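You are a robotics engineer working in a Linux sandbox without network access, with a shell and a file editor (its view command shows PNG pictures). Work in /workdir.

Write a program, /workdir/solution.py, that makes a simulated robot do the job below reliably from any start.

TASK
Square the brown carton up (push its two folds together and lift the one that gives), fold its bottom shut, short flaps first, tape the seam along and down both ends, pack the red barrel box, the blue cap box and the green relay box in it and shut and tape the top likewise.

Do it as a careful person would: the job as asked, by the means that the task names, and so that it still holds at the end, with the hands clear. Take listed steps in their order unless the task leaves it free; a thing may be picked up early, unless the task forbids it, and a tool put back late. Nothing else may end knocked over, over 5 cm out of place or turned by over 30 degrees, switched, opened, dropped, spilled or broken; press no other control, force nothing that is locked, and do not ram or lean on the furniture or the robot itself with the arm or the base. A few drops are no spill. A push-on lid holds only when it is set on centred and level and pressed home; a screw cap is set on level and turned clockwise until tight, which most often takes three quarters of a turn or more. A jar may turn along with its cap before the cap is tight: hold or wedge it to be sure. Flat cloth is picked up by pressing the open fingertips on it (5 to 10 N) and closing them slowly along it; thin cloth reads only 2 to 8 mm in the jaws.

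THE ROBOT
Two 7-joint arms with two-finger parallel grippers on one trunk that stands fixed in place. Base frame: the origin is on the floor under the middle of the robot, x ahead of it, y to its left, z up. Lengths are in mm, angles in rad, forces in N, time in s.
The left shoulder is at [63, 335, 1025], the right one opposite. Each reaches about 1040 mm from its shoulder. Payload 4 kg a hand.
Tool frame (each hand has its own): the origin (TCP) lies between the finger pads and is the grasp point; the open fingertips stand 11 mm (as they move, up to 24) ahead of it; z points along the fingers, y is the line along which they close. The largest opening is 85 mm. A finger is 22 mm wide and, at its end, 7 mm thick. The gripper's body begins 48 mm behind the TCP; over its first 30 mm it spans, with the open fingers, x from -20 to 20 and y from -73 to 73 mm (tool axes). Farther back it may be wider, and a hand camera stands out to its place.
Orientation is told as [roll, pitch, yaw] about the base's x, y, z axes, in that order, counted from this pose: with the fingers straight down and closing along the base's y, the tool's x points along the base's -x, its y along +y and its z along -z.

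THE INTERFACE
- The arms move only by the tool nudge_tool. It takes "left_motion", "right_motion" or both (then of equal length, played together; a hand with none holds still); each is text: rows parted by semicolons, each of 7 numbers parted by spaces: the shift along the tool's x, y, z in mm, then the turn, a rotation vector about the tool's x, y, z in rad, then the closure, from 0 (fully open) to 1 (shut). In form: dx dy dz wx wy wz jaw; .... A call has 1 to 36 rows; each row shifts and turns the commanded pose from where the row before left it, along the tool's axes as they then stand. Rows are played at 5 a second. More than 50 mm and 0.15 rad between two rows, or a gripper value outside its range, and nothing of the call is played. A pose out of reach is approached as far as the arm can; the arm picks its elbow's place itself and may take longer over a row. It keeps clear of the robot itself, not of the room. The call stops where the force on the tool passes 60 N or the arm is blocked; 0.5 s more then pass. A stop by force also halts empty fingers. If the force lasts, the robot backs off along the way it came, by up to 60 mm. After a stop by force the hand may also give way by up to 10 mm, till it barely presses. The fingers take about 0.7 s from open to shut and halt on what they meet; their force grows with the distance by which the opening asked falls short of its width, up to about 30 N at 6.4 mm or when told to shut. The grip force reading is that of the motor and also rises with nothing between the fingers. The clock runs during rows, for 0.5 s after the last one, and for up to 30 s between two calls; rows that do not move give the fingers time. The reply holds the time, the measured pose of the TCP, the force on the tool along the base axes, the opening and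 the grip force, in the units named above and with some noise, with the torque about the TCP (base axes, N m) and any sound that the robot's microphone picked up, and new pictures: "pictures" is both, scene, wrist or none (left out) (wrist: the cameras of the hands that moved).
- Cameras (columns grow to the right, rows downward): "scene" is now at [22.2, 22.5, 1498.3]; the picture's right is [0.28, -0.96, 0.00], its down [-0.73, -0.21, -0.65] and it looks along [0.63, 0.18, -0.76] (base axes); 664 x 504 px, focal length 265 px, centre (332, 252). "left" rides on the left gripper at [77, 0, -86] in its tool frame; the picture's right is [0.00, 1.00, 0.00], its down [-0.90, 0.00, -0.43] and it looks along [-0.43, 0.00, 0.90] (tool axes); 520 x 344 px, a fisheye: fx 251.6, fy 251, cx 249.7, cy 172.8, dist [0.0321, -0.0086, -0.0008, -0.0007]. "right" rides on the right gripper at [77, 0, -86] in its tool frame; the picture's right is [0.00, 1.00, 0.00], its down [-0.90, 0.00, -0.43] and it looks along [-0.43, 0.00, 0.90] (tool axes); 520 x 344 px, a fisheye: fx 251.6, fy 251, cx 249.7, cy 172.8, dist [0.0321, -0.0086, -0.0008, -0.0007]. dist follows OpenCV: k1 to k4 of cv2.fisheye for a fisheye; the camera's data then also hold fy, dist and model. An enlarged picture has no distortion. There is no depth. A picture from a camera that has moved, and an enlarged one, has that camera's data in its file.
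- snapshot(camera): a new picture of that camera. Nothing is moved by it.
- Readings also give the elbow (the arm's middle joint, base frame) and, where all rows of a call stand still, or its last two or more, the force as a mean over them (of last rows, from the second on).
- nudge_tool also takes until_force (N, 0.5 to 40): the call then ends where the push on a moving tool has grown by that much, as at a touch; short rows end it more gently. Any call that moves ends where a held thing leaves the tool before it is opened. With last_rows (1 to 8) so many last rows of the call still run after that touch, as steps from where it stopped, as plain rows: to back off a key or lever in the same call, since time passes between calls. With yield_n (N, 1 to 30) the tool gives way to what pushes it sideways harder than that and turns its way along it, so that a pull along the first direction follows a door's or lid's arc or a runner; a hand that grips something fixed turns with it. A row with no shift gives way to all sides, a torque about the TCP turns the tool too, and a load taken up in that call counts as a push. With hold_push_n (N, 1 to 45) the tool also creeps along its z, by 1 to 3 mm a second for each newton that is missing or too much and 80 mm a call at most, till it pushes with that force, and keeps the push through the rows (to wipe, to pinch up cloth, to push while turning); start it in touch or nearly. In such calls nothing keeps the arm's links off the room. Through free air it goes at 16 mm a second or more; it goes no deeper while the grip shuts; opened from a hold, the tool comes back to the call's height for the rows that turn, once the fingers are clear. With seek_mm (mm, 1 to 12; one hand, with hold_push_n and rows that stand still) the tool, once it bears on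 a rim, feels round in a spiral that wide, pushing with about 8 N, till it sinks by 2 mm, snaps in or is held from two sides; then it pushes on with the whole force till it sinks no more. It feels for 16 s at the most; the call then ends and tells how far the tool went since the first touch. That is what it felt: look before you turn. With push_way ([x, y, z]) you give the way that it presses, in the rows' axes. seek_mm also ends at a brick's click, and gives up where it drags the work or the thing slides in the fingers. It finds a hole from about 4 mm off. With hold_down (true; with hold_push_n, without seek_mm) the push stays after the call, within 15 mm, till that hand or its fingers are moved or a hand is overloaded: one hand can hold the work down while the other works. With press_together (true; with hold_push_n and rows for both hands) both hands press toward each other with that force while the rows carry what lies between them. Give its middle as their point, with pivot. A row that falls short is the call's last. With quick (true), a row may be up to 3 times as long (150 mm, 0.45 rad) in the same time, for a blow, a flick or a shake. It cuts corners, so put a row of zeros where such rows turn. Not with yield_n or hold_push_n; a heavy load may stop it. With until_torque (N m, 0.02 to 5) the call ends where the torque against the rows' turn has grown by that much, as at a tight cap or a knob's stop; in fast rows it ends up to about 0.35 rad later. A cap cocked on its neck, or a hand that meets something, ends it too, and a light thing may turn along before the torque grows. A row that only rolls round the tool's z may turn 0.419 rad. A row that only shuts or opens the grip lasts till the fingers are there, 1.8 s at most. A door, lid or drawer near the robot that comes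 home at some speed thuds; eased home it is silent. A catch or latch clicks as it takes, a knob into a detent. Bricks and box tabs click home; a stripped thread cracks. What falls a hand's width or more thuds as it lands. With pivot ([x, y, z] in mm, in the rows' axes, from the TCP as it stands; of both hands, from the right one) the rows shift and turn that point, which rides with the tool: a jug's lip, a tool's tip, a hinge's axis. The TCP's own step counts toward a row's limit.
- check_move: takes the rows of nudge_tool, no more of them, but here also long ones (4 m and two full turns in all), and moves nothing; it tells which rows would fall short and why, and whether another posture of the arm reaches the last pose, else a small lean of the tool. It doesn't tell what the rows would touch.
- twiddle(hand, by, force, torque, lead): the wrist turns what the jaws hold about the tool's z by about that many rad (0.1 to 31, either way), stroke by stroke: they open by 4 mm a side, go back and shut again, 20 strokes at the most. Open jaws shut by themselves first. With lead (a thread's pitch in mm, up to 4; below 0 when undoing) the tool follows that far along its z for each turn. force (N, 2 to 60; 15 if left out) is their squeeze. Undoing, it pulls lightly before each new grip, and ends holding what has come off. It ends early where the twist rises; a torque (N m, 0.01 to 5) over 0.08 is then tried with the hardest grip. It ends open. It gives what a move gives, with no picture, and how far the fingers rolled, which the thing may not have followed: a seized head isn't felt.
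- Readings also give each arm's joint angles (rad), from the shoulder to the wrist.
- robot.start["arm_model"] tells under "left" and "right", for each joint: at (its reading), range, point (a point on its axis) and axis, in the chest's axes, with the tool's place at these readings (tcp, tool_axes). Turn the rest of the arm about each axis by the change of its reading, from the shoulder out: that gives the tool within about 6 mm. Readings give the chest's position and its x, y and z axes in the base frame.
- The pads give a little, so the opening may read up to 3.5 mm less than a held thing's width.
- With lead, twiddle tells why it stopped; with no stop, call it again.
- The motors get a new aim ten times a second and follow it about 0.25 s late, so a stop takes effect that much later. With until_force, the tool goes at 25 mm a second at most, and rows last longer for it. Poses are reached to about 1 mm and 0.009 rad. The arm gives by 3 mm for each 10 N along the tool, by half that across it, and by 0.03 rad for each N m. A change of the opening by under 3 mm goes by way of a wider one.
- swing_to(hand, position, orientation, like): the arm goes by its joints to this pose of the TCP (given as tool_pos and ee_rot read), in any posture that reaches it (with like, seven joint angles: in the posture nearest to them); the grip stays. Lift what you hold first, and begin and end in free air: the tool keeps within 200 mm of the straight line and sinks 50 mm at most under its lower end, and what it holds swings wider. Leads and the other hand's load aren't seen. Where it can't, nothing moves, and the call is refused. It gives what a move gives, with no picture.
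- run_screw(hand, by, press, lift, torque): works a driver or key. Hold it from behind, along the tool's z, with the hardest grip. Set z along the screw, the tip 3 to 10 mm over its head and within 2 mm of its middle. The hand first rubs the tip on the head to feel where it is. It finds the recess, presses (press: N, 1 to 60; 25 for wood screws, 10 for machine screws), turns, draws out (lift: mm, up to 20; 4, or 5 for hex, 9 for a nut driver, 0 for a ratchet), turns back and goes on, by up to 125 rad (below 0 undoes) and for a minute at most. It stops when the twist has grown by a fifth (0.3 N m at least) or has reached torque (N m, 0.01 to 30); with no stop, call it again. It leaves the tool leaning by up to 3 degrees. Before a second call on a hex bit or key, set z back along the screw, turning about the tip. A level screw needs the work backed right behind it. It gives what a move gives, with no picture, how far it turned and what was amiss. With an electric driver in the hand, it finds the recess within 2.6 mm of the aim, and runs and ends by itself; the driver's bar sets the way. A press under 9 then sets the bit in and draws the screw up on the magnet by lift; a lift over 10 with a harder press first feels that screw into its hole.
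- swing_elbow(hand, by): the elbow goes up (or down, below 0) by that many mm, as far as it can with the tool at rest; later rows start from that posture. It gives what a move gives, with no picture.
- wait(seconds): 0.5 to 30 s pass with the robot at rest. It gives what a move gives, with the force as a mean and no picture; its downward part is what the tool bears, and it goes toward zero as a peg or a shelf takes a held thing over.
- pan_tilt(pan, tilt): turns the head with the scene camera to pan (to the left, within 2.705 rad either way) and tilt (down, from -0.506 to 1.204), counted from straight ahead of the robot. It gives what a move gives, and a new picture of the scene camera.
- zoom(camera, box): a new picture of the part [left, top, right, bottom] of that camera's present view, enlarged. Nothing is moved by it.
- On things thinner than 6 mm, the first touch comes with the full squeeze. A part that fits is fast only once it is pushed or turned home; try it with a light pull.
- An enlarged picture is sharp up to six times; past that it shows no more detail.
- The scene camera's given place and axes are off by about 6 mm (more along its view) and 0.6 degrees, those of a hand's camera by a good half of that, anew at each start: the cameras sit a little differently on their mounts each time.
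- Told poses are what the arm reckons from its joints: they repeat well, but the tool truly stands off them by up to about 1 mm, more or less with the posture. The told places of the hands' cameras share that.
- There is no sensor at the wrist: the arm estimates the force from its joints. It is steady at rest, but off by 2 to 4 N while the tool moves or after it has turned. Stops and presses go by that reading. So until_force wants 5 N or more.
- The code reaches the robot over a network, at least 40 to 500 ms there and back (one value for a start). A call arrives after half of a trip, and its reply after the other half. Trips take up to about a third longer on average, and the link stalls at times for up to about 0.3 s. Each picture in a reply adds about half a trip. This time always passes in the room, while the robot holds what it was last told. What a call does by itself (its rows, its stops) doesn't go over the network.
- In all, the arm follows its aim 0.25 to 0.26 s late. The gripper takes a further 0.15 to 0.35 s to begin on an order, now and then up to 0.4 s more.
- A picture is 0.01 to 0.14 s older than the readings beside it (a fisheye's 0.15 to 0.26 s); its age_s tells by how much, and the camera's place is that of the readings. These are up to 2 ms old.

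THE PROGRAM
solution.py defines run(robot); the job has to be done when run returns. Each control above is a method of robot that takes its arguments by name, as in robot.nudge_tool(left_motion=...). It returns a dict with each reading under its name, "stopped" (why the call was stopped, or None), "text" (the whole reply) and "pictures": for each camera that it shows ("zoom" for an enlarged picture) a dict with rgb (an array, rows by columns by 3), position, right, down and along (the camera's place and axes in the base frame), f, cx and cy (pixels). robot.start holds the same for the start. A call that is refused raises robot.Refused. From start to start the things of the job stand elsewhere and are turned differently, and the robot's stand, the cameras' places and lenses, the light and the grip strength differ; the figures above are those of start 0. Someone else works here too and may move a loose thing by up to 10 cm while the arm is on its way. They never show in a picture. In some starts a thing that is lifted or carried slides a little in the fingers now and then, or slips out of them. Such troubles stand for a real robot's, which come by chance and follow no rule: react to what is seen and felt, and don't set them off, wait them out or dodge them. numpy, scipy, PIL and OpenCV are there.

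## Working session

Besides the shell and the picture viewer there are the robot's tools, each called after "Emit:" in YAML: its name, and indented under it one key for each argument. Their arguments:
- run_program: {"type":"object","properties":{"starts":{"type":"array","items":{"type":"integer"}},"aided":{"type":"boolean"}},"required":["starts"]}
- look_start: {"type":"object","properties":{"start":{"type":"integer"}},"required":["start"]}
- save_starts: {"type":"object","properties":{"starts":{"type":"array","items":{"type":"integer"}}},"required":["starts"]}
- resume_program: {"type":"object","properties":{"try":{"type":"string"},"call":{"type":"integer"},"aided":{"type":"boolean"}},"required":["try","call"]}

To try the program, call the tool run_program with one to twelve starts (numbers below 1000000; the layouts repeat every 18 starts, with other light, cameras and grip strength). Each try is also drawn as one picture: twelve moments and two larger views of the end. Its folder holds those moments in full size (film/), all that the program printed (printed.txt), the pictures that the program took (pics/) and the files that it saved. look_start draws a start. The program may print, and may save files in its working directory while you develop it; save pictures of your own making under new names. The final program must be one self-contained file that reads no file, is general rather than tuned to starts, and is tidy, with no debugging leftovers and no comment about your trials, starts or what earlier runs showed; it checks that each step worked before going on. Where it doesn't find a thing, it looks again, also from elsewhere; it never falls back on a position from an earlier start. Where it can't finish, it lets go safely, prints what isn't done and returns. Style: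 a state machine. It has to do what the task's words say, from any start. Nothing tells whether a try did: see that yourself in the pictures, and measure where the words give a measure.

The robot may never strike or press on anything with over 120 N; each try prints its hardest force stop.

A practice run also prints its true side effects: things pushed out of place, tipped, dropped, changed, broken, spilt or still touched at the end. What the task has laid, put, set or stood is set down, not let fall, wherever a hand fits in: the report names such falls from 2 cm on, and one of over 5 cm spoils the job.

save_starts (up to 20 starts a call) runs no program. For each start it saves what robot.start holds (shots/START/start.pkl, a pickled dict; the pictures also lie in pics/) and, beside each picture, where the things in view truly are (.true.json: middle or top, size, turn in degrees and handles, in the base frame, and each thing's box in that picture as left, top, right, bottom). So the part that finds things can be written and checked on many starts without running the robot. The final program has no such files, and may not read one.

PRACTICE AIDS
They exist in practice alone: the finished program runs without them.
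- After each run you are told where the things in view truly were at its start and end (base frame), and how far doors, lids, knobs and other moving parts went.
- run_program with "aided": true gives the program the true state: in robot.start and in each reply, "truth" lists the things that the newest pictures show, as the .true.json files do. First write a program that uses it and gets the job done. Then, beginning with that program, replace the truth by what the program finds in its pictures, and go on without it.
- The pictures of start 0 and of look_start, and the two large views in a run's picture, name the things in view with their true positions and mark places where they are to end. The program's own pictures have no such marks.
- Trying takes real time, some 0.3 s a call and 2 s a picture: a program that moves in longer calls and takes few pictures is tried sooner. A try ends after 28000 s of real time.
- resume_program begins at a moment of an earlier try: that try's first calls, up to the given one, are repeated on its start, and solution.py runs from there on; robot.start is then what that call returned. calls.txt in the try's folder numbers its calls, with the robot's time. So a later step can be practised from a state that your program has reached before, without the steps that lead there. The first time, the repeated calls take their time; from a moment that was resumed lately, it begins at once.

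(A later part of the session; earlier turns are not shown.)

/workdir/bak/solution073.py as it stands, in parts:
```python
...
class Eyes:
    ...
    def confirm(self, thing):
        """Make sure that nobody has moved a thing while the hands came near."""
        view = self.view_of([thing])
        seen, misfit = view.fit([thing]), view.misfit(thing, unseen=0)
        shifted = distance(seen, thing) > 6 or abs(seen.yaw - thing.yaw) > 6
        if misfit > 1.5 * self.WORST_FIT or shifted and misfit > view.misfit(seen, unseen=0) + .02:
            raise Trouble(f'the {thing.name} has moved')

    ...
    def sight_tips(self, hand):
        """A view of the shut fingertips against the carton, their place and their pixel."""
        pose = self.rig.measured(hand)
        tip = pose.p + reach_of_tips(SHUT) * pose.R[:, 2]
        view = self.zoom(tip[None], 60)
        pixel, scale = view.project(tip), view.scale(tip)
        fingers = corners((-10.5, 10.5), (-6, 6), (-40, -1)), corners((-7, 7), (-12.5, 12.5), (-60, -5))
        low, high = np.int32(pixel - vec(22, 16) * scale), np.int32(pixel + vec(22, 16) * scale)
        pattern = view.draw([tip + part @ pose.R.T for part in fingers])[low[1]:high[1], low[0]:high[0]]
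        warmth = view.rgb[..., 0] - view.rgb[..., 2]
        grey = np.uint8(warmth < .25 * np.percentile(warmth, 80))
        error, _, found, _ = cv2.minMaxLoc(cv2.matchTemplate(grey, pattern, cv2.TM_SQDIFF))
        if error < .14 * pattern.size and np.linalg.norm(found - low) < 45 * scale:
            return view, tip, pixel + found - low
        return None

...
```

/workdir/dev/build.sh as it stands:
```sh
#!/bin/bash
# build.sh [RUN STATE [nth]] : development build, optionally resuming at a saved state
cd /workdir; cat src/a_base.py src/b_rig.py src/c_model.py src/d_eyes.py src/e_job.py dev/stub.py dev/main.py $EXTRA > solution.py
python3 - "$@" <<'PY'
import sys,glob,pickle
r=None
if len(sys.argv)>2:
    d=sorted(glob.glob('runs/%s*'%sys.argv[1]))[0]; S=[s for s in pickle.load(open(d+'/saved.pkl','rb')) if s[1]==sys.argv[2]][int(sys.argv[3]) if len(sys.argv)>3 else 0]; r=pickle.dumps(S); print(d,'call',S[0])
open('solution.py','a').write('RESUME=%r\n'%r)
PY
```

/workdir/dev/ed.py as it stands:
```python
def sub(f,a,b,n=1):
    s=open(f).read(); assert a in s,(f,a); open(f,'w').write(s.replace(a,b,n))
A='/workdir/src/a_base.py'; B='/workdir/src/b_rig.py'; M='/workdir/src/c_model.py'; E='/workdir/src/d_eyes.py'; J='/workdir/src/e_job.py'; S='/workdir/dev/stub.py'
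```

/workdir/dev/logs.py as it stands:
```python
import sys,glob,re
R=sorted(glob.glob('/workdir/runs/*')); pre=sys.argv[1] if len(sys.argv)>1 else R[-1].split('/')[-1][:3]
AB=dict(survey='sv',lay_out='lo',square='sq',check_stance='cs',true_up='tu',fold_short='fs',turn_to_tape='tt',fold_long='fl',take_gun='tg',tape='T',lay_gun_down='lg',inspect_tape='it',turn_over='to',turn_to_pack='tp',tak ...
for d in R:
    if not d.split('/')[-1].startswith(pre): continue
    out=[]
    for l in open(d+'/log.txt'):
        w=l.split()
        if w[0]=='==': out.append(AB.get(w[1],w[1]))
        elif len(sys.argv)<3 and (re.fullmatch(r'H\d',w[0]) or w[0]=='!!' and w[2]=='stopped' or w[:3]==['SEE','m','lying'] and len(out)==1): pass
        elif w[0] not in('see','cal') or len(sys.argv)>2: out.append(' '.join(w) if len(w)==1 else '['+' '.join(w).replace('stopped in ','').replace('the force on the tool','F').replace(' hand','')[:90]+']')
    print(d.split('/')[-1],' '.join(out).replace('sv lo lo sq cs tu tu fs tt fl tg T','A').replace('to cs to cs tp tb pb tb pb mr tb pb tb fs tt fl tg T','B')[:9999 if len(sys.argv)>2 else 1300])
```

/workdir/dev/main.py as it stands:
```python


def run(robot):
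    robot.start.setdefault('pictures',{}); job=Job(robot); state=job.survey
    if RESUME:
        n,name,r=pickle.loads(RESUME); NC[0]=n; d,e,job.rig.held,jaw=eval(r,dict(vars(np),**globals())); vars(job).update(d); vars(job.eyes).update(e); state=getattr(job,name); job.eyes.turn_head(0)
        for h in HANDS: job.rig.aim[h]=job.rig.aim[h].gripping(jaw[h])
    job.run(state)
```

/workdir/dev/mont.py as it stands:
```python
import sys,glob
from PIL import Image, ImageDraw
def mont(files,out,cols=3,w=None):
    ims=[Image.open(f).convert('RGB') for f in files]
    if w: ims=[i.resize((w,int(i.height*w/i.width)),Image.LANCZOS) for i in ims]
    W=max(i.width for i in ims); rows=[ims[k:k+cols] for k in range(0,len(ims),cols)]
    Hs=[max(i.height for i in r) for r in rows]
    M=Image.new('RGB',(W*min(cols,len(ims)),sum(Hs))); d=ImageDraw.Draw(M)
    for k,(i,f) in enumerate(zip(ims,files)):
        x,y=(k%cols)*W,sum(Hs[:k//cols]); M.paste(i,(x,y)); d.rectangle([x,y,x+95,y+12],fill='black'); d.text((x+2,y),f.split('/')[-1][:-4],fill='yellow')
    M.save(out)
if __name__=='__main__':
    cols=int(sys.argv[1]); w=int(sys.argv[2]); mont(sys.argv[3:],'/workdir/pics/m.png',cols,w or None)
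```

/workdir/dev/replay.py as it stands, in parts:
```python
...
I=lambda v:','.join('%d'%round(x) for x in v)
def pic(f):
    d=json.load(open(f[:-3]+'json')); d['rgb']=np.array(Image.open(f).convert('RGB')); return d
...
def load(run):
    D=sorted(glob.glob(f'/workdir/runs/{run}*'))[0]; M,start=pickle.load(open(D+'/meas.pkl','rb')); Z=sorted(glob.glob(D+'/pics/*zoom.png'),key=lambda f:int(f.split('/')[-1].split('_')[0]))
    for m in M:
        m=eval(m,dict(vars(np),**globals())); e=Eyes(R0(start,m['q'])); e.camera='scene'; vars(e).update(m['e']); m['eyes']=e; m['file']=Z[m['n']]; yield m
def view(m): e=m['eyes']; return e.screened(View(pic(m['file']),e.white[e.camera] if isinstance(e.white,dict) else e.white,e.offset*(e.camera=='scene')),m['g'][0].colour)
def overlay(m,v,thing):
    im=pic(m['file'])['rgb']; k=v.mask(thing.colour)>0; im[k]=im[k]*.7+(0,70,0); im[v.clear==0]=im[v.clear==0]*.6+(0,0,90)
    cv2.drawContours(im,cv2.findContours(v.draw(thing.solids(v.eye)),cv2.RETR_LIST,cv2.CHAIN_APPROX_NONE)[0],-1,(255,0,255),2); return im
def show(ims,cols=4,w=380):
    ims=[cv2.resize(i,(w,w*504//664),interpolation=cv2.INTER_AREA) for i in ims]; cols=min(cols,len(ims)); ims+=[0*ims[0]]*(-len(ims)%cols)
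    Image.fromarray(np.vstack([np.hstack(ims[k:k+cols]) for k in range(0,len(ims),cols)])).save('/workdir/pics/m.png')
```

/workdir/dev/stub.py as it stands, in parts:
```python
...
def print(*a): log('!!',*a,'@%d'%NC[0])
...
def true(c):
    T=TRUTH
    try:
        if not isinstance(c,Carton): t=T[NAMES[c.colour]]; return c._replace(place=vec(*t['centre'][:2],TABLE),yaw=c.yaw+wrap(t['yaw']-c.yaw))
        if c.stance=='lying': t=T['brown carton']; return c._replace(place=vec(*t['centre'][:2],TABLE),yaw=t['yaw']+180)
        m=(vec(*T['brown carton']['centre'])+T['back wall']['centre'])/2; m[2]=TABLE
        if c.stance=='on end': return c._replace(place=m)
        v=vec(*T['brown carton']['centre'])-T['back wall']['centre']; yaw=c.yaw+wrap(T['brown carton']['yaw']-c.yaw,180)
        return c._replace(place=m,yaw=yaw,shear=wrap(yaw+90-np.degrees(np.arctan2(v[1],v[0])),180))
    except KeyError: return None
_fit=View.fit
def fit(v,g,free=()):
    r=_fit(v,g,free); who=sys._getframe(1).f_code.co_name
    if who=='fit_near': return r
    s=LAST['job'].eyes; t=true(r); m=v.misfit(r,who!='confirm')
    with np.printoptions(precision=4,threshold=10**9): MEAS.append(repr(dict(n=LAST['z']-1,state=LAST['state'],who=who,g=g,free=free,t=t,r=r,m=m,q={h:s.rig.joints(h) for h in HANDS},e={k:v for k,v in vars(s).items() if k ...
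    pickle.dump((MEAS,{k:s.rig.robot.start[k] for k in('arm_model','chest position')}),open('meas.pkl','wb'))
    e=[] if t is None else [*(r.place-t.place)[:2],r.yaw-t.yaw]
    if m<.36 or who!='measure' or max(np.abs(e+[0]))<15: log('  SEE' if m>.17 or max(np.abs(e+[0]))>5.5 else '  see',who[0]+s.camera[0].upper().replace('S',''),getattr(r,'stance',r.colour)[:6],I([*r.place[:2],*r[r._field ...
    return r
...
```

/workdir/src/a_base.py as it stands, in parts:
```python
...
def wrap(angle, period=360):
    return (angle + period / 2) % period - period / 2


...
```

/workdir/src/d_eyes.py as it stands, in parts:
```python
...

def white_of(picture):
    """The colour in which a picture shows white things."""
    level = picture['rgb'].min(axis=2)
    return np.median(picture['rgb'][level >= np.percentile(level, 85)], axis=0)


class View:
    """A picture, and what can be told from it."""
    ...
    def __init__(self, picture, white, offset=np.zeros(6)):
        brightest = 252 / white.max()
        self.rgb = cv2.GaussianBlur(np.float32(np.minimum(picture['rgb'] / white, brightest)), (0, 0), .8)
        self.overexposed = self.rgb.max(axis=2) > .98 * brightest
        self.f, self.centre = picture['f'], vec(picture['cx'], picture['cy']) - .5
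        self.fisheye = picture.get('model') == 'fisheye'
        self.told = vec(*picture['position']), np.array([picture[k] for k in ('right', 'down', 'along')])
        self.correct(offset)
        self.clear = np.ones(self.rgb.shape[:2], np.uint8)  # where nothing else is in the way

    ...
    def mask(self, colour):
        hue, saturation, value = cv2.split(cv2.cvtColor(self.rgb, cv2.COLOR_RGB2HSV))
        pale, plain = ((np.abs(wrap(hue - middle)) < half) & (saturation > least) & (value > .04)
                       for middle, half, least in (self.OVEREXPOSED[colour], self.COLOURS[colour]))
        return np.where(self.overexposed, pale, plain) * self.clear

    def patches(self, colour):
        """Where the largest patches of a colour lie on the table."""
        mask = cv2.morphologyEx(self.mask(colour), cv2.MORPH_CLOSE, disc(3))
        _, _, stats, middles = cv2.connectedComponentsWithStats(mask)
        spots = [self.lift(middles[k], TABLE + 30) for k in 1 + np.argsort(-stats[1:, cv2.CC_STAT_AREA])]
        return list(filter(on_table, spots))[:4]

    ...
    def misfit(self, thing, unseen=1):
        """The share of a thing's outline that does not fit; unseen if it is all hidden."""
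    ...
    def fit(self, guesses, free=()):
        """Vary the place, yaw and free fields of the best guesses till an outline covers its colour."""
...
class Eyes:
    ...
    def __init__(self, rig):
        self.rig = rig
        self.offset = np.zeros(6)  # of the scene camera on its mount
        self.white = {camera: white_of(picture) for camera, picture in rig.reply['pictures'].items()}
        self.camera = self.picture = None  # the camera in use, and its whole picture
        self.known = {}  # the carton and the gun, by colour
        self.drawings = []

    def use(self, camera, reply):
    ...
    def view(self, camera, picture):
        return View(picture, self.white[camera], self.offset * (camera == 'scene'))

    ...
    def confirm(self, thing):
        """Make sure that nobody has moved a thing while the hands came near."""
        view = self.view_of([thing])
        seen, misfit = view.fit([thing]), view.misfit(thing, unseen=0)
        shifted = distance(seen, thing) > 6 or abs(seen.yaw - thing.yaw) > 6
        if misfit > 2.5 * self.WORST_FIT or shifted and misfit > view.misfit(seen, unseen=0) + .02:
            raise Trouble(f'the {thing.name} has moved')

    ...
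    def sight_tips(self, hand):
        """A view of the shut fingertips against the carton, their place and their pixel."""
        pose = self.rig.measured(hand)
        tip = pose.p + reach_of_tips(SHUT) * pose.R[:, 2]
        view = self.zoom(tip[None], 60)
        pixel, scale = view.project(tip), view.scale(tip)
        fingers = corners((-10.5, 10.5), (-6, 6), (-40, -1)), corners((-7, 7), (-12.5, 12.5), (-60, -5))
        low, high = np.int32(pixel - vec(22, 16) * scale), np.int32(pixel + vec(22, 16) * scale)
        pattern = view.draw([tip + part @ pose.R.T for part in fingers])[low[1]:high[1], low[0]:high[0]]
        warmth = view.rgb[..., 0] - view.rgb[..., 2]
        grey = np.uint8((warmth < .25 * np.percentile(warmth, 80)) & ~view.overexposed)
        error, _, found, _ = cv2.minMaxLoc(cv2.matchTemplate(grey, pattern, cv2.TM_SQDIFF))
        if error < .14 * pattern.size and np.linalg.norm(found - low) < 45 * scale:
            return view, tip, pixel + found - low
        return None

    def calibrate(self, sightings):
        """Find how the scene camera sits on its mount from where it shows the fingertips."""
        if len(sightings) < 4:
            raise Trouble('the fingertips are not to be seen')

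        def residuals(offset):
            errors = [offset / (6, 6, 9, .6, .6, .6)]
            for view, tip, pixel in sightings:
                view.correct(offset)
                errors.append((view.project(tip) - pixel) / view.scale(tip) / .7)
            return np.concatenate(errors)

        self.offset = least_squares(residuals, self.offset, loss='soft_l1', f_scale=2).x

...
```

```bash
cd /workdir && python3 dev/logs.py 083 v | cut -c1-3500
```

```text
083_start2016 sv [SEE m lying 608,93,88,88,0,0 m0.60 e13,8,-2] [see mL lying 600,82,90,88,0,0 m0.06 e5,-3,0] [AT survey:12/cal:0] [!! survey: the fingertips are not to be seen @52] rec sv [see mL lying 599,81,90,88,0,0 m0.06 e4,-4,0] [AT survey:12/cal:0] [!! survey: the fingertips are not to be seen @104] rec sv [SEE m lying 610,92,88,88,0,0 m0.60 e15,7,-2] [see mL lying 599,82,90,88,0,0 m0.06 e4,-3,0] [AT survey:12/cal:0] [!! survey: the fingertips are not to be seen @156] rec sv [see mL lying 599,83,90,88,0,0 m0.06 e4,-2,0] [AT survey:12/cal:0] [!! survey: the fingertips are not to be seen @208] rec sv [see mL lying 600,82,90,88,0,0 m0.05 e5,-3,0] [AT survey:12/cal:0] [!! survey: the fingertips are not to be seen @260] [!! Not done: square the carton, fold the bottom shut, tape the bottom, pack the red box, p]
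```

```bash
cd /workdir && python3 dev/mont.py 6 220 $(ls runs/083_start2016/pics/0[45]*.png | head -12)
```

```text
(no output)
```

View /workdir/pics/m.png

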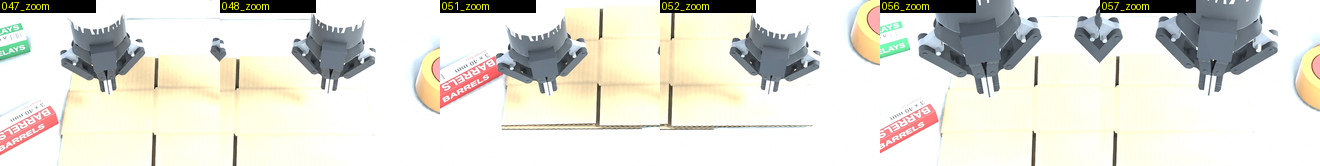

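```bash
cd /workdir && cat > /tmp/e.py <<'EOF'
exec(open('/workdir/dev/ed.py').read())
sub(E,"grey = np.uint8((warmth < .25 * np.percentile(warmth, 80)) & ~view.overexposed)","grey = np.uint8(warmth < .25 * np.percentile(warmth, 80))")
sub(E,"len(sightings) < 4","len(sightings) < 3")
EOF
python3 /tmp/e.py; dev/build.sh
```

```text
(no output)
```

Emit:
run_program:
  starts: [2016]
  aided: true

```text
start 2016: the program ran to its end; ended at 415 s after 340 calls; force stops 0; side effects: none; picture: runs/084_start2016/film.png
truly, at the start (base frame, mm): brown carton middle [595.0, 85.0, 742.0], turned -90.0 degrees; red barrel box middle [557.0, 268.0, 755.0], turned 126.0 degrees; brown carton inside top [553.0, 85.0, 818.0], turned -90.0 degrees; blue cap box middle [609.0, 408.0, 758.0], turned -42.0 degrees; green relay box middle [746.0, 320.0, 756.0], turned -67.0 degrees; brown carton back bottom flap middle [509.0, -65.0, 751.0], turned to 0.0 degrees (shut 90.0, open 0.0); brown carton back wall middle [595.0, -65.0, 751.0], turned to 178.0 degrees (shut 90.0, open 0.0); brown carton front bottom flap middle [509.0, 85.0, 742.0], turned to 0.0 degrees (shut 90.0, open 0.0); brown carton left bottom flap middle [513.0, 120.0, 748.0], turned to 0.0 degrees (shut 90.0, open 0.0); brown carton back top flap middle [681.0, -65.0, 751.0], turned to 0.0 degrees (shut 90.0, open 0.0); brown carton left wall middle [595.0, 120.0, 748.0], turned to 2.0 degrees (shut 90.0, open 0.0); brown carton front top flap middle [681.0, 85.0, 742.0], turned to 0.0 degrees (shut 90.0, open 0.0); brown carton left top flap middle [677.0, 120.0, 748.0], turned to 0.0 degrees (shut 90.0, open 0.0); red tape gun middle [609.0, -331.0, 769.0], turned 10.0 degrees
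truly, at the end (base frame, mm): brown carton middle [595.0, 85.0, 742.0], turned -90.0 degrees; red barrel box middle [557.0, 268.0, 755.0], turned 126.0 degrees; brown carton inside top [553.0, 85.0, 818.0], turned -90.0 degrees; blue cap box middle [609.0, 408.0, 758.0], turned -42.0 degrees; green relay box middle [746.0, 320.0, 756.0], turned -67.0 degrees; red tape gun middle [609.0, -331.0, 769.0], turned 10.0 degrees; brown carton left bottom flap middle [513.0, 120.0, 748.0], turned to 0.0 degrees (shut 90.0, open 0.0); brown carton right bottom flap middle [513.0, -100.0, 744.0], turned to -0.0 degrees (shut 90.0, open 0.0); wide-bore barrel middle [600.0, -560.0, 752.0], turned -90.0 degrees; brown carton left wall middle [595.0, 120.0, 748.0], turned to 2.0 degrees (shut 90.0, open 0.0); brown carton front bottom flap middle [509.0, 85.0, 742.0], turned to 0.0 degrees (shut 90.0, open 0.0); brown carton back bottom flap middle [509.0, -65.0, 751.0], turned to 0.0 degrees (shut 90.0, open 0.0)
truly, parts that move: brown carton back bottom flap turns from 90 (shut) to 0 (open) degrees: 0 at the start, 0 to 0 on the way, 0 at the end; brown carton back wall turns from 90 (shut) to 0 (open) degrees: 178 at the start, 178 to 178 on the way, 178 at the end; brown carton front bottom flap turns from 90 (shut) to 0 (open) degrees: 0 at the start, 0 to 0 on the way, 0 at the end; brown carton left bottom flap turns from 90 (shut) to 0 (open) degrees: 0 at the start, 0 to 0 on the way, 0 at the end; brown carton back top flap turns from 90 (shut) to 0 (open) degrees: 0 at the start, 0 to 0 on the way, 0 at the end; brown carton left wall turns from 90 (shut) to 0 (open) degrees: 2 at the start, 2 to 2 on the way, 2 at the end; brown carton front top flap turns from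 90 (shut) to 0 (open) degrees: 0 at the start, 0 to 0 on the way, 0 at the end; brown carton left top flap turns from 90 (shut) to 0 (open) degrees: 0 at the start, 0 to 0 on the way, 0 at the end
```

```bash
cd /workdir && python3 dev/logs.py 084 v | cut -c1-4500
```

```text
084_start2016 sv [see mL lying 600,81,91,88,0,0 m0.07 e5,-4,1] [CAL 3 [-0.1 -3.4 3.2 -0.3 -0.2 -0.1]] [SEE m lying 599,93,100,88,0,0 m0.61 e4,8,10] [see mL lying 600,81,90,88,0,0 m0.06 e5,-4,0] [see m orange 613,-330,11,0,0 m0.14 e4,1,1] [SEE m red 556,268,126,0 m0.17 e-1,0,0] [SEE m blue 607,407,-42,0 m0.22 e-2,-1,0] [see m green 744,320,-67,0 m0.08 e-2,0,0] lo [SEE m lying 609,71,178,142,0,0 m0.30 e14,-14,88] [SEE m lying 608,71,178,145,0,0 m0.30 e13,-14,88] [SEE m lying 608,71,178,144,0,0 m0.30 e13,-14,88] [SEE m lying 608,72,177,142,0,0 m0.30 e13,-13,87] [SEE m lying 609,72,177,140,0,0 m0.30 e14,-13,87] [SEE m lying 608,72,177,141,0,0 m0.30 e13,-13,87] [SEE m lying 607,71,179,140,0,0 m0.29 e12,-14,89] [SEE m lying 607,71,179,142,0,0 m0.30 e12,-14,89] [SEE m lying 607,71,179,144,0,0 m0.29 e12,-14,89] [see mL lying 598,84,90,85,0,0 m0.04 e3,-1,0] [SEE c lying 657,101,100,85,0,0 m0.53 e62,16,10] [AT lay_out:12/hover:5] [!! lay_out: the carton has moved @146] rec lo [SEE m lying 608,71,178,139,0,0 m0.30 e13,-14,88] [SEE m lying 608,71,178,143,0,0 m0.30 e13,-14,88] [SEE m lying 608,71,178,144,0,0 m0.30 e13,-14,88] [SEE m lying 609,71,178,143,0,0 m0.30 e14,-14,88] [SEE m lying 609,72,177,140,0,0 m0.30 e14,-13,87] [SEE m lying 608,72,178,144,0,0 m0.30 e13,-13,88] [SEE m lying 607,71,178,139,0,0 m0.30 e12,-14,88] [SEE m lying 607,71,178,145,0,0 m0.29 e12,-14,88] [SEE m lying 607,71,179,146,0,0 m0.29 e12,-14,89] [see mL lying 599,84,90,85,0,0 m0.05 e4,-1,0] [SEE c lying 656,100,100,85,0,0 m0.52 e61,15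,10] [AT lay_out:12/hover:5] [!! lay_out: the carton has moved @192] rec lo [SEE m lying 609,72,177,139,0,0 m0.30 e14,-13,87] [SEE m lying 608,72,178,144,0,0 m0.30 e13,-13,88] [SEE m lying 609,71,178,147,0,0 m0.30 e14,-14,88] [SEE m lying 609,72,177,142,0,0 m0.30 e14,-13,87] [SEE m lying 609,72,177,140,0,0 m0.30 e14,-13,87] [SEE m lying 608,72,176,144,0,0 m0.31 e13,-13,86] [SEE m lying 607,71,178,142,0,0 m0.29 e12,-14,88] [SEE m lying 607,71,179,145,0,0 m0.29 e12,-14,89] [SEE m lying 607,71,178,142,0,0 m0.29 e12,-14,88] [SEE m lying 607,71,179,143,0,0 m0.29 e12,-14,89] [see mL lying 599,84,90,86,0,0 m0.05 e4,-1,0] [SEE c lying 656,101,100,86,0,0 m0.51 e61,16,10] [AT lay_out:12/hover:5] [!! lay_out: the carton has moved @239] rec lo [SEE m lying 609,71,178,139,0,0 m0.31 e14,-14,88] [SEE m lying 609,71,178,146,0,0 m0.30 e14,-14,88] [SEE m lying 608,71,178,146,0,0 m0.29 e13,-14,88] [SEE m lying 608,71,178,146,0,0 m0.30 e13,-14,88] [SEE m lying 608,72,177,144,0,0 m0.30 e13,-13,87] [SEE m lying 608,72,175,143,0,0 m0.31 e13,-13,85] [SEE m lying 607,71,178,142,0,0 m0.29 e12,-14,88] [SEE m lying 607,71,179,142,0,0 m0.30 e12,-14,89] [SEE m lying 607,71,178,143,0,0 m0.29 e12,-14,88] [SEE m lying 606,71,178,145,0,0 m0.29 e11,-14,88] [see mL lying 599,84,90,86,0,0 m0.05 e4,-1,0] [SEE c lying 657,100,100,86,0,0 m0.53 e62,15,10] [AT lay_out:12/hover:5] [!! lay_out: the carton has moved @287] rec lo [SEE m lying 609,71,178,141,0,0 m0.30 e14,-14,88] [SEE m lying 608,71,178,143,0,0 m0.30 e13,-14,88] [SEE m lying 608,71,178,143,0,0 m0.30 e13,-14,88] [SEE m lying 608,71,178,143,0,0 m0.30 e13,-14,88] [SEE m lying 609,72,177,140,0,0 m0.30 e14,-13,87] [SEE m lying 609,72,177,145,0,0 m0.30 e14,-13,87] [SEE m lying 607,71,178,144,0,0 m0.29 e12,-14,88] [SEE m lying 607,71,179,144,0,0 m0.29 e12,-14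,89] [SEE m lying 607,71,179,146,0,0 m0.29 e12,-14,89] [see mL lying 599,85,90,85,0,0 m0.04 e4,0,0] [SEE c lying 656,101,100,85,0,0 m0.53 e61,16,10] [AT lay_out:12/hover:5] [!! lay_out: the carton has moved @333] [!! Not done: square the carton, fold the bottom shut, tape the bottom, pack the red box, p]
```

```bash
cd /workdir && cat > /tmp/t3.py <<'EOF'
exec(open('/workdir/dev/replay.py').read())
rows=[]
F=[sorted(glob.glob(D+'/pics/0*_scene.png'))[0] for D in sorted(glob.glob('/workdir/runs/07[34]_*')+glob.glob('/workdir/runs/06[34]_*')+glob.glob('/workdir/shots/*')) if glob.glob(D+'/pics/0*_scene.png')]
for f in F:
    p=pic(f); w=white_of(p); v=View(p,w); a=v.mask('brown'); o=v.overexposed.mean(); v.overexposed=v.overexposed&False; b=v.mask('brown')
    rows.append((int(((a>0)&(b==0)).sum()),f.split('/')[3][-4:],round(float(o),2),I(w),f,a,b))
rows.sort(key=lambda r:-r[0]); print(len(rows),[r[:4] for r in rows[:14]])
ims=[]
for r in rows[:6]:
    im=pic(r[4])['rgb']; im[(r[5]>0)&(r[6]==0)]=(255,0,255); ims.append(im)
show(ims,3,440)
EOF
python3 /tmp/t3.py
```

```text
166 [(1923, '2016', 0.87, '255,255,255'), (36, '0', 0.0, '152,171,186'), (9, '78', 0.0, '168,180,188'), (6, '2011', 0.11, '254,254,255'), (6, '2013', 0.05, '212,217,234'), (4, '66', 0.05, '219,221,233'), (3, '3096', 0.01, '194,199,211'), (2, '3150', 0.05, '208,219,228'), (1, '1010', 0.01, '194,202,218'), (1, '1020', 0.03, '208,223,232'), (1, '2015', 0.0, '200,216,218'), (1, '72', 0.0, '189,196,205'), (0, '1008', 0.0, '187,181,168'), (0, '1009', 0.0, '185,182,179')]
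```

View /workdir/pics/m.png

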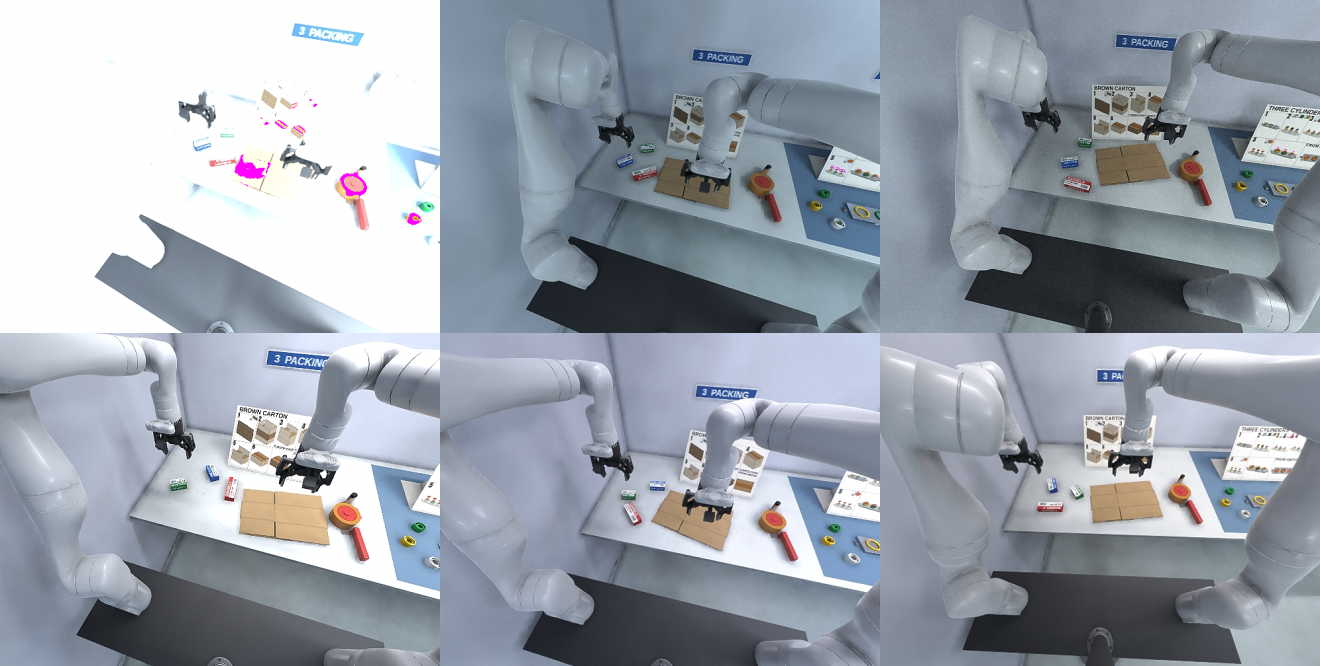

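```bash
cd /workdir && cat > /tmp/e.py <<'EOF'
exec(open('/workdir/dev/ed.py').read())
sub(E,"misfit > 2.5 * self.WORST_FIT or","misfit > 1.5 * self.WORST_FIT or")
sub(E,'''        self.drawings = []
''','''        self.seen_by = {}  # the camera that last found a thing, by colour
        self.drawings = []
''')
sub(E,'''            return None
        if not isinstance(thing, Box):''','''            return None
        self.seen_by[thing.colour] = self.camera
        if not isinstance(thing, Box):''')
sub(E,'''        """Make sure that nobody has moved a thing while the hands came near."""
''','''        """Make sure that nobody has moved a thing while the hands came near, if the head can see it."""
        if self.seen_by[thing.colour] != 'scene':
            return
''')
sub(S,"if m<.36 or who!='measure'","if m<.25 or who!='measure'")
sub('/workdir/dev/main.py',"vars(job.eyes).update(e);","job.eyes.seen_by=dict.fromkeys(View.COLOURS,'scene'); vars(job.eyes).update(e);")
EOF
python3 /tmp/e.py; dev/build.sh
```

```text
(no output)
```

Emit:
run_program:
  starts: [2016]
  aided: true

```text
start 2016: the program ran to its end; ended at 1284 s after 1060 calls; force stops 0; side effects: none; picture: runs/085_start2016/film.png
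truly, at the start (base frame, mm): brown carton middle [595.0, 85.0, 742.0], turned -90.0 degrees; red barrel box middle [557.0, 268.0, 755.0], turned 126.0 degrees; brown carton inside top [553.0, 85.0, 818.0], turned -90.0 degrees; blue cap box middle [609.0, 408.0, 758.0], turned -42.0 degrees; green relay box middle [746.0, 320.0, 756.0], turned -67.0 degrees; brown carton back bottom flap middle [509.0, -65.0, 751.0], turned to 0.0 degrees (shut 90.0, open 0.0); brown carton back wall middle [595.0, -65.0, 751.0], turned to 178.0 degrees (shut 90.0, open 0.0); brown carton front bottom flap middle [509.0, 85.0, 742.0], turned to 0.0 degrees (shut 90.0, open 0.0); brown carton left bottom flap middle [513.0, 120.0, 748.0], turned to 0.0 degrees (shut 90.0, open 0.0); brown carton back top flap middle [681.0, -65.0, 751.0], turned to 0.0 degrees (shut 90.0, open 0.0); brown carton left wall middle [595.0, 120.0, 748.0], turned to 2.0 degrees (shut 90.0, open 0.0); brown carton front top flap middle [681.0, 85.0, 742.0], turned to 0.0 degrees (shut 90.0, open 0.0); brown carton left top flap middle [677.0, 120.0, 748.0], turned to 0.0 degrees (shut 90.0, open 0.0); red tape gun middle [609.0, -331.0, 769.0], turned 10.0 degrees
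truly, at the end (base frame, mm): brown carton middle [514.0, 26.0, 742.0], turned -91.0 degrees; red barrel box middle [557.0, 268.0, 755.0], turned 126.0 degrees; brown carton inside top [472.0, 27.0, 818.0], turned -91.0 degrees; blue cap box middle [609.0, 408.0, 758.0], turned -42.0 degrees; green relay box middle [746.0, 320.0, 756.0], turned -67.0 degrees; brown carton back bottom flap middle [425.0, -111.0, 803.0], turned to 0.0 degrees (shut 90.0, open 0.0); brown carton right bottom flap middle [429.0, -152.0, 771.0], turned to 0.0 degrees (shut 90.0, open 0.0); red tape gun middle [609.0, -331.0, 769.0], turned 10.0 degrees; brown carton back wall middle [512.0, -112.0, 803.0], turned to 157.5 degrees (shut 90.0, open 0.0); brown carton right wall middle [511.0, -154.0, 771.0], turned to 22.5 degrees (shut 90.0, open 0.0); brown carton back top flap middle [598.0, -113.0, 803.0], turned to 0.0 degrees (shut 90.0, open 0.0); brown carton right top flap middle [594.0, -155.0, 771.0], turned to 0.1 degrees (shut 90.0, open 0.0); brown carton left bottom flap middle [432.0, 69.0, 774.0], turned to 0.2 degrees (shut 90.0, open 0.0); brown carton left wall middle [514.0, 68.0, 774.0], turned to 22.5 degrees (shut 90.0, open 0.0); wide-bore barrel middle [600.0, -560.0, 752.0], turned -90.0 degrees
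truly, parts that move: brown carton back bottom flap turns from 90 (shut) to 0 (open) degrees: 0 at the start, 0 to 0 on the way, 0 at the end; brown carton back wall turns from 90 (shut) to 0 (open) degrees: 178 at the start, 88.4 to 178 on the way, 157.5 at the end; brown carton front bottom flap turns from 90 (shut) to 0 (open) degrees: 0 at the start, 0 to 0.3 on the way, 0.1 at the end; brown carton left bottom flap turns from 90 (shut) to 0 (open) degrees: 0 at the start, 0 to 0.2 on the way, 0.2 at the end; brown carton back top flap turns from 90 (shut) to 0 (open) degrees: 0 at the start, 0 to 0 on the way, 0 at the end; brown carton left wall turns from 90 (shut) to 0 (open) degrees: 2 at the start, 2 to 91.6 on the way, 22.5 at the end; brown carton front top flap turns from 90 (shut) to 0 (open) degrees: 0 at the start, 0 to 0.1 on the way, 0 at the end; brown carton left top flap turns from 90 (shut) to 0 (open) degrees: 0 at the start, 0 to 0.2 on the way, 0.2 at the end
```

```bash
cd /workdir && python3 dev/logs.py 085 v | cut -c1-4000
```

```text
085_start2016 sv [see mL lying 600,82,90,88,0,0 m0.05 e5,-3,0] [CAL 3 [-0.1 -3.4 3.2 -0.3 -0.2 -0.1]] [SEE m lying 600,95,104,88,0,0 m0.63 e5,10,14] [see mL lying 599,82,90,88,0,0 m0.05 e4,-3,0] [see m orange 613,-330,11,0,0 m0.14 e4,1,1] [SEE m red 555,268,126,0 m0.17 e-2,0,0] [SEE m blue 607,407,-42,0 m0.22 e-2,-1,0] [see m green 744,320,-67,0 m0.08 e-2,0,0] lo [see mL lying 599,84,90,86,0,0 m0.04 e4,-1,0] lo [see mL lying 524,48,90,87,0,0 m0.05 e4,-2,0] lo [see mL lying 518,48,90,86,0,0 m0.05 e5,-2,1] sq [see mL lying 518,48,90,86,0,0 m0.04 e5,-2,1] [AT square:31] [!! square: the carton has not opened @265] rec cs [see mL lying 518,49,90,54,0,0 m0.06 e5,-4,0] sq [see mL lying 517,50,90,52,0,0 m0.06 e4,-3,0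] [AT square:31] [!! square: the carton has not opened @347] rec cs [see mL lying 518,52,90,54,0,0 m0.06 e4,-2,0] sq [see mL lying 517,52,90,54,0,0 m0.06 e3,-2,0] [AT square:31] [!! square: the carton has not opened @430] rec cs [see mL lying 518,48,90,63,0,0 m0.05 e4,-3,0] sq [see mL lying 517,49,90,63,0,0 m0.05 e3,-2,0] [AT square:31] [!! square: the carton has not opened @516] rec cs [SEE m lying 521,58,90,61,0,0 m0.48 e7,6,1] [see mL lying 518,49,89,54,0,0 m0.06 e4,-3,0] sq [SEE m lying 520,58,89,61,0,0 m0.48 e6,6,0] [see mL lying 518,49,89,54,0,0 m0.06 e4,-3,0] [AT square:31] [!! square: the carton has not opened @596] rec cs [see mL lying 518,46,89,63,0,0 m0.05 e4,-2,0] sq [see mL lying 518,46,89,63,0,0 m0.05 e4,-2,0] [AT square:31] [!! square: the carton has not opened @682] rec cs [SEE m lying 521,55,90,65,0,0 m0.49 e6,8,0] [see mL lying 519,45,90,56,0,0 m0.06 e4,-2,0] sq [SEE m lying 522,52,90,64,0,0 m0.48 e7,5,0] [see mL lying 519,44,90,56,0,0 m0.06 e4,-3,0] [AT square:31] [!! square: the carton has not opened @765] rec cs [see mL lying 519,41,90,64,0,0 m0.05 e4,-2,0] sq [see mL lying 519,41,90,64,0,0 m0.05 e4,-2,0] [AT square:31] [!! square: the carton has not opened @850] rec cs [see mL lying 519,35,90,65,0,0 m0.05 e4,-2,0] sq [SEE m lying 522,38,93,76,0,0 m0.26 e7,1,3] [see mL lying 518,36,90,65,0,0 m0.06 e3,-1,0] [AT square:31] [!! square: the carton has not opened @934] rec cs [see mL lying 518,30,90,65,0,0 m0.06 e4,-3,0] sq [SEE m lying 521,33,93,76,0,0 m0.26 e7,0,3] [see mL lying 518,30,90,65,0,0 m0.06 e4,-3,0] [AT square:31] [!! square: the carton has not opened @1019] rec cs [see mL lying 518,24,89,65,0,0 m0.06 e4,-2,0] [!! Not done: square the carton, fold the bottom shut, tape the bottom, pack the red box, p]
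```

```bash
cd /workdir && cat > /tmp/t4.py <<'EOF'
exec(open('/workdir/dev/replay.py').read())
ims=[]
for m in load('085'):
    g=m['g'][0]
    if m['state']=='square' and g.shear==2:
        v=view(m); print('%.2f %.2f %.2f'%(v.misfit(g),v.misfit(g._replace(shear=88)),v.misfit(g._replace(shear=60))),end=' | ')
        if len(ims)<2: ims+=[pic(m['file'])['rgb'],overlay(m,v,g)]
show(ims,2,500)
for D in sorted(glob.glob('/workdir/runs/0[56]*/meas.pkl'))[-40:]:
  try:
    for m in load(D.split('/')[3]):
        g=m['g'][0]
        if m['state']=='square' and g.shear==2:
            v=view(m); print(D.split('/')[3],'%.2f %.2f %.2f'%(m['m'],v.misfit(g),v.misfit(g._replace(shear=88))),end=' | ')
  except Exception as e: pass
EOF
python3 /tmp/t4.py
```

```text
0.48 0.73 0.70 | 0.48 0.75 0.72 | 0.60 0.48 0.39 | 0.58 0.74 0.72 | 0.49 0.76 0.73 | 0.49 0.69 0.65 | 0.60 0.48 0.39 | 0.59 0.76 0.74 | 0.49 0.76 0.73 | 0.49 0.69 0.66 | 0.60 0.48 0.40 | 0.59 0.74 0.73 | 0.59 0.48 0.50 | 0.65 0.69 0.65 | 0.59 0.47 0.50 | 0.65 0.69 0.66 | 0.60 0.46 0.51 | 0.62 0.67 0.68 | 051_start9 0.06 0.18 0.45 | 057_start108 0.09 0.14 0.40 | 057_start109 0.06 0.09 0.41 | 057_start110 0.11 0.14 0.39 | 057_start111 0.06 0.12 0.42 | 057_start112 0.07 0.12 0.41 | 057_start113 0.06 0.09 0.40 | 057_start115 0.06 0.10 0.40 | 057_start118 0.10 0.15 0.43 | 057_start119 0.08 0.10 0.40 | 057_start122 0.08 0.10 0.40 | 057_start123 0.07 0.11 0.40 | 057_start125 0.08 0.12 0.41 | 062_start200 0.09 0.13 0.40 | 062_start201 0.06 0.09 0.40 | 062_start204 0.06 0.12 0.42 | 062_start205 0.07 0.14 0.43 | 062_start206 0.06 0.10 0.39 | 062_start207 0.09 0.15 0.41 | 062_start209 0.11 0.14 0.39 | 062_start210 0.08 0.11 0.40 | 062_start211 0.08 0.11 0.40 | 062_start212 0.06 0.11 0.41 | 062_start213 0.07 0.12 0.41 | 062_start214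 0.07 0.12 0.41 | 067_start1034 0.07 0.08 0.40 | 
```

View /workdir/pics/m.png

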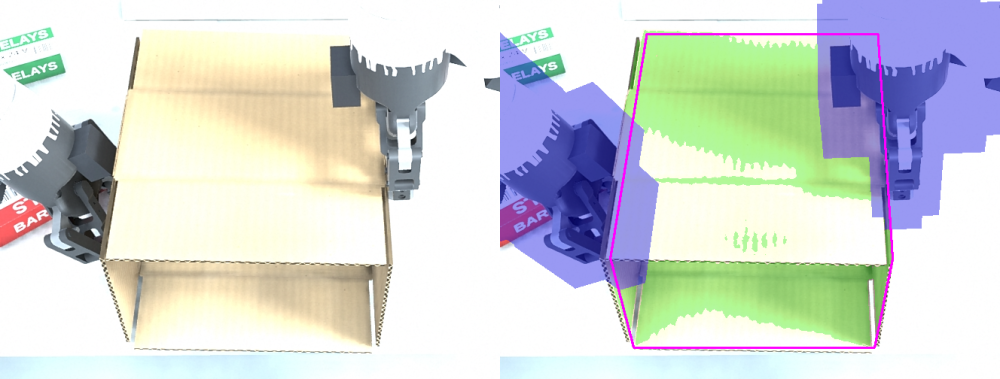

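```bash
cd /workdir && diff bak/src073/d_eyes.py src/d_eyes.py | head -50; cat > /tmp/e.py <<'EOF'
exec(open('/workdir/dev/ed.py').read())
s=open(E).read()
a=s.index('def white_of('); b=s.index('        self.f, self.centre =')
s=s[:a]+'''def light_in(picture):
    """The colour in which a picture shows white things, and whether most of it is overexposed."""
    level = picture['rgb'].min(axis=2)
    return np.median(picture['rgb'][level >= np.percentile(level, 85)], axis=0), np.median(level) > 245


class View:
    """A picture, and what can be told from it."""

    # Middle and half width of the hue, and the least saturation.
    COLOURS = {'brown': (32, 18, .2), 'orange and red': (15, 32, .28),
               'red': (0, 16, .35), 'green': (130, 45, .25), 'blue': (222, 25, .45)}
    PALE_COLOURS = {'brown': (44, 28, .02), 'orange and red': (24, 42, .2),
                    'red': (0, 16, .2), 'green': (140, 45, .15), 'blue': (212, 35, .35)}

    def __init__(self, picture, light, offset):
        white, overexposed = light
        self.rgb = cv2.GaussianBlur(np.float32(picture['rgb'] / white), (0, 0), .8)
        self.colours = self.PALE_COLOURS if overexposed else self.COLOURS
'''+s[b:]
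a=s.index('        pale, plain = '); b=s.index('    def patches(')
s=s[:a]+'''        middle, half, least = self.colours[colour]
        return ((np.abs(wrap(hue - middle)) < half) & (saturation > least) & (value > .04)) * self.clear

'''+s[b:]
s=s.replace('self.white','self.light').replace('white_of','light_in')
open(E,'w').write(s)
sub('/workdir/dev/replay.py',"e.white[e.camera] if isinstance(e.white,dict) else e.white","(e.white,False) if hasattr(e,'white') and not isinstance(e.white,dict) else (e.white[e.camera],e.camera=='scene') if hasattr(e,'white') else e.light[e.camera]")
EOF
python3 /tmp/e.py; cat > /tmp/t4.py <<'EOF'
exec(open('/workdir/dev/replay.py').read())
ims=[]; last=None
for m in load('085'):
    g=m['g'][0]
    if m['eyes'].camera=='scene' and g.colour=='brown' and (m['state'],g.shear==2)!=last and len(ims)<8 and m['state']!='survey':
        last=m['state'],g.shear==2; v=view(m); r=v.fit(m['g'],m['free']); print(m['state'],I(r.place-m['t'].place),I(r[2:]),'%.2f'%v.misfit(r)); ims.append(overlay(m,v,r))
show(ims,4,330)
EOF
python3 /tmp/t4.py
```

```text
10a11,16
> def bent(vectors, function):
>     """The vectors with a function applied to their lengths."""
>     lengths = np.linalg.norm(vectors, axis=-1, keepdims=True) + 1e-9
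>     return vectors * function(lengths) / lengths
> 
> 
22c28
<     """A picture without distortion, and what can be told from it."""
---
>     """A picture, and what can be told from it."""
26a33,34
>     OVEREXPOSED = {'brown': (42, 24, .1), 'orange and red': (24, 42, .15),
>                    'red': (0, 16, .2), 'green': (140, 45, .15), 'blue': (212, 35, .35)}
29c37,39
<         self.rgb = cv2.GaussianBlur(np.float32(picture['rgb'] / white), (0, 0), .8)
---
>         brightest = 252 / white.max()
>         self.rgb = cv2.GaussianBlur(np.float32(np.minimum(picture['rgb'] / white, brightest)), (0, 0), .8)
>         self.overexposed = self.rgb.max(axis=2) > .98 * brightest
30a41
>         self.fisheye = picture.get('model') == 'fisheye'
42c53,54
<         return self.centre + self.f * local[..., :2] / np.maximum(local[..., 2:], 50)
---
>         flat = local[..., :2] / np.maximum(local[..., 2:], 50)
>         return self.centre + self.f * (bent(flat, np.arctan) if self.fisheye else flat)
46c58,59
<         ray = np.r_[(pixel - self.centre) / self.f, 1] @ self.R
---
>         flat = (pixel - self.centre) / self.f
>         ray = np.r_[bent(flat, np.tan) if self.fisheye else flat, 1] @ self.R
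71d83
<         middle, half, least = self.COLOURS[colour]
73c85,87
<         return ((np.abs(wrap(hue - middle)) < half) & (saturation > least) & (value > .04)) * self.clear
---
>         pale, plain = ((np.abs(wrap(hue - middle)) < half) & (saturation > least) & (value > .04)
>                        for middle, half, least in (self.OVEREXPOSED[colour], self.COLOURS[colour]))
>         return np.where(self.overexposed, pale, plain) * self.clear
87c101
<         return np.float32(2. * mask - 1) * self.clear
---
>         return (2 * np.float32(mask) - 1) * self.clear
96c110
<         wrong = np.sum((inside - .8 * core) * (evidence < 0)) + np.sum(around * (evidence > 0))
---
>         wrong = np.sum(around * (evidence > 0) + (inside - .8 * core) * (evidence < 0))
146c160
<     """Finds things on the table with the scene camera, and checks the work."""
lay_out 21,15,0 101,123,0,0 0.37
square 48,5,0 94,145,0,0 0.44
square 10,4,0 92,2,0,0 0.21
check_stance -2,6,0 89,53,0,0 0.31
square -1,6,0 89,53,0,0 0.30
square 2,-3,0 89,2,0,0 0.14
check_stance -1,8,0 89,55,0,0 0.31
square -1,8,0 89,55,0,0 0.31
```

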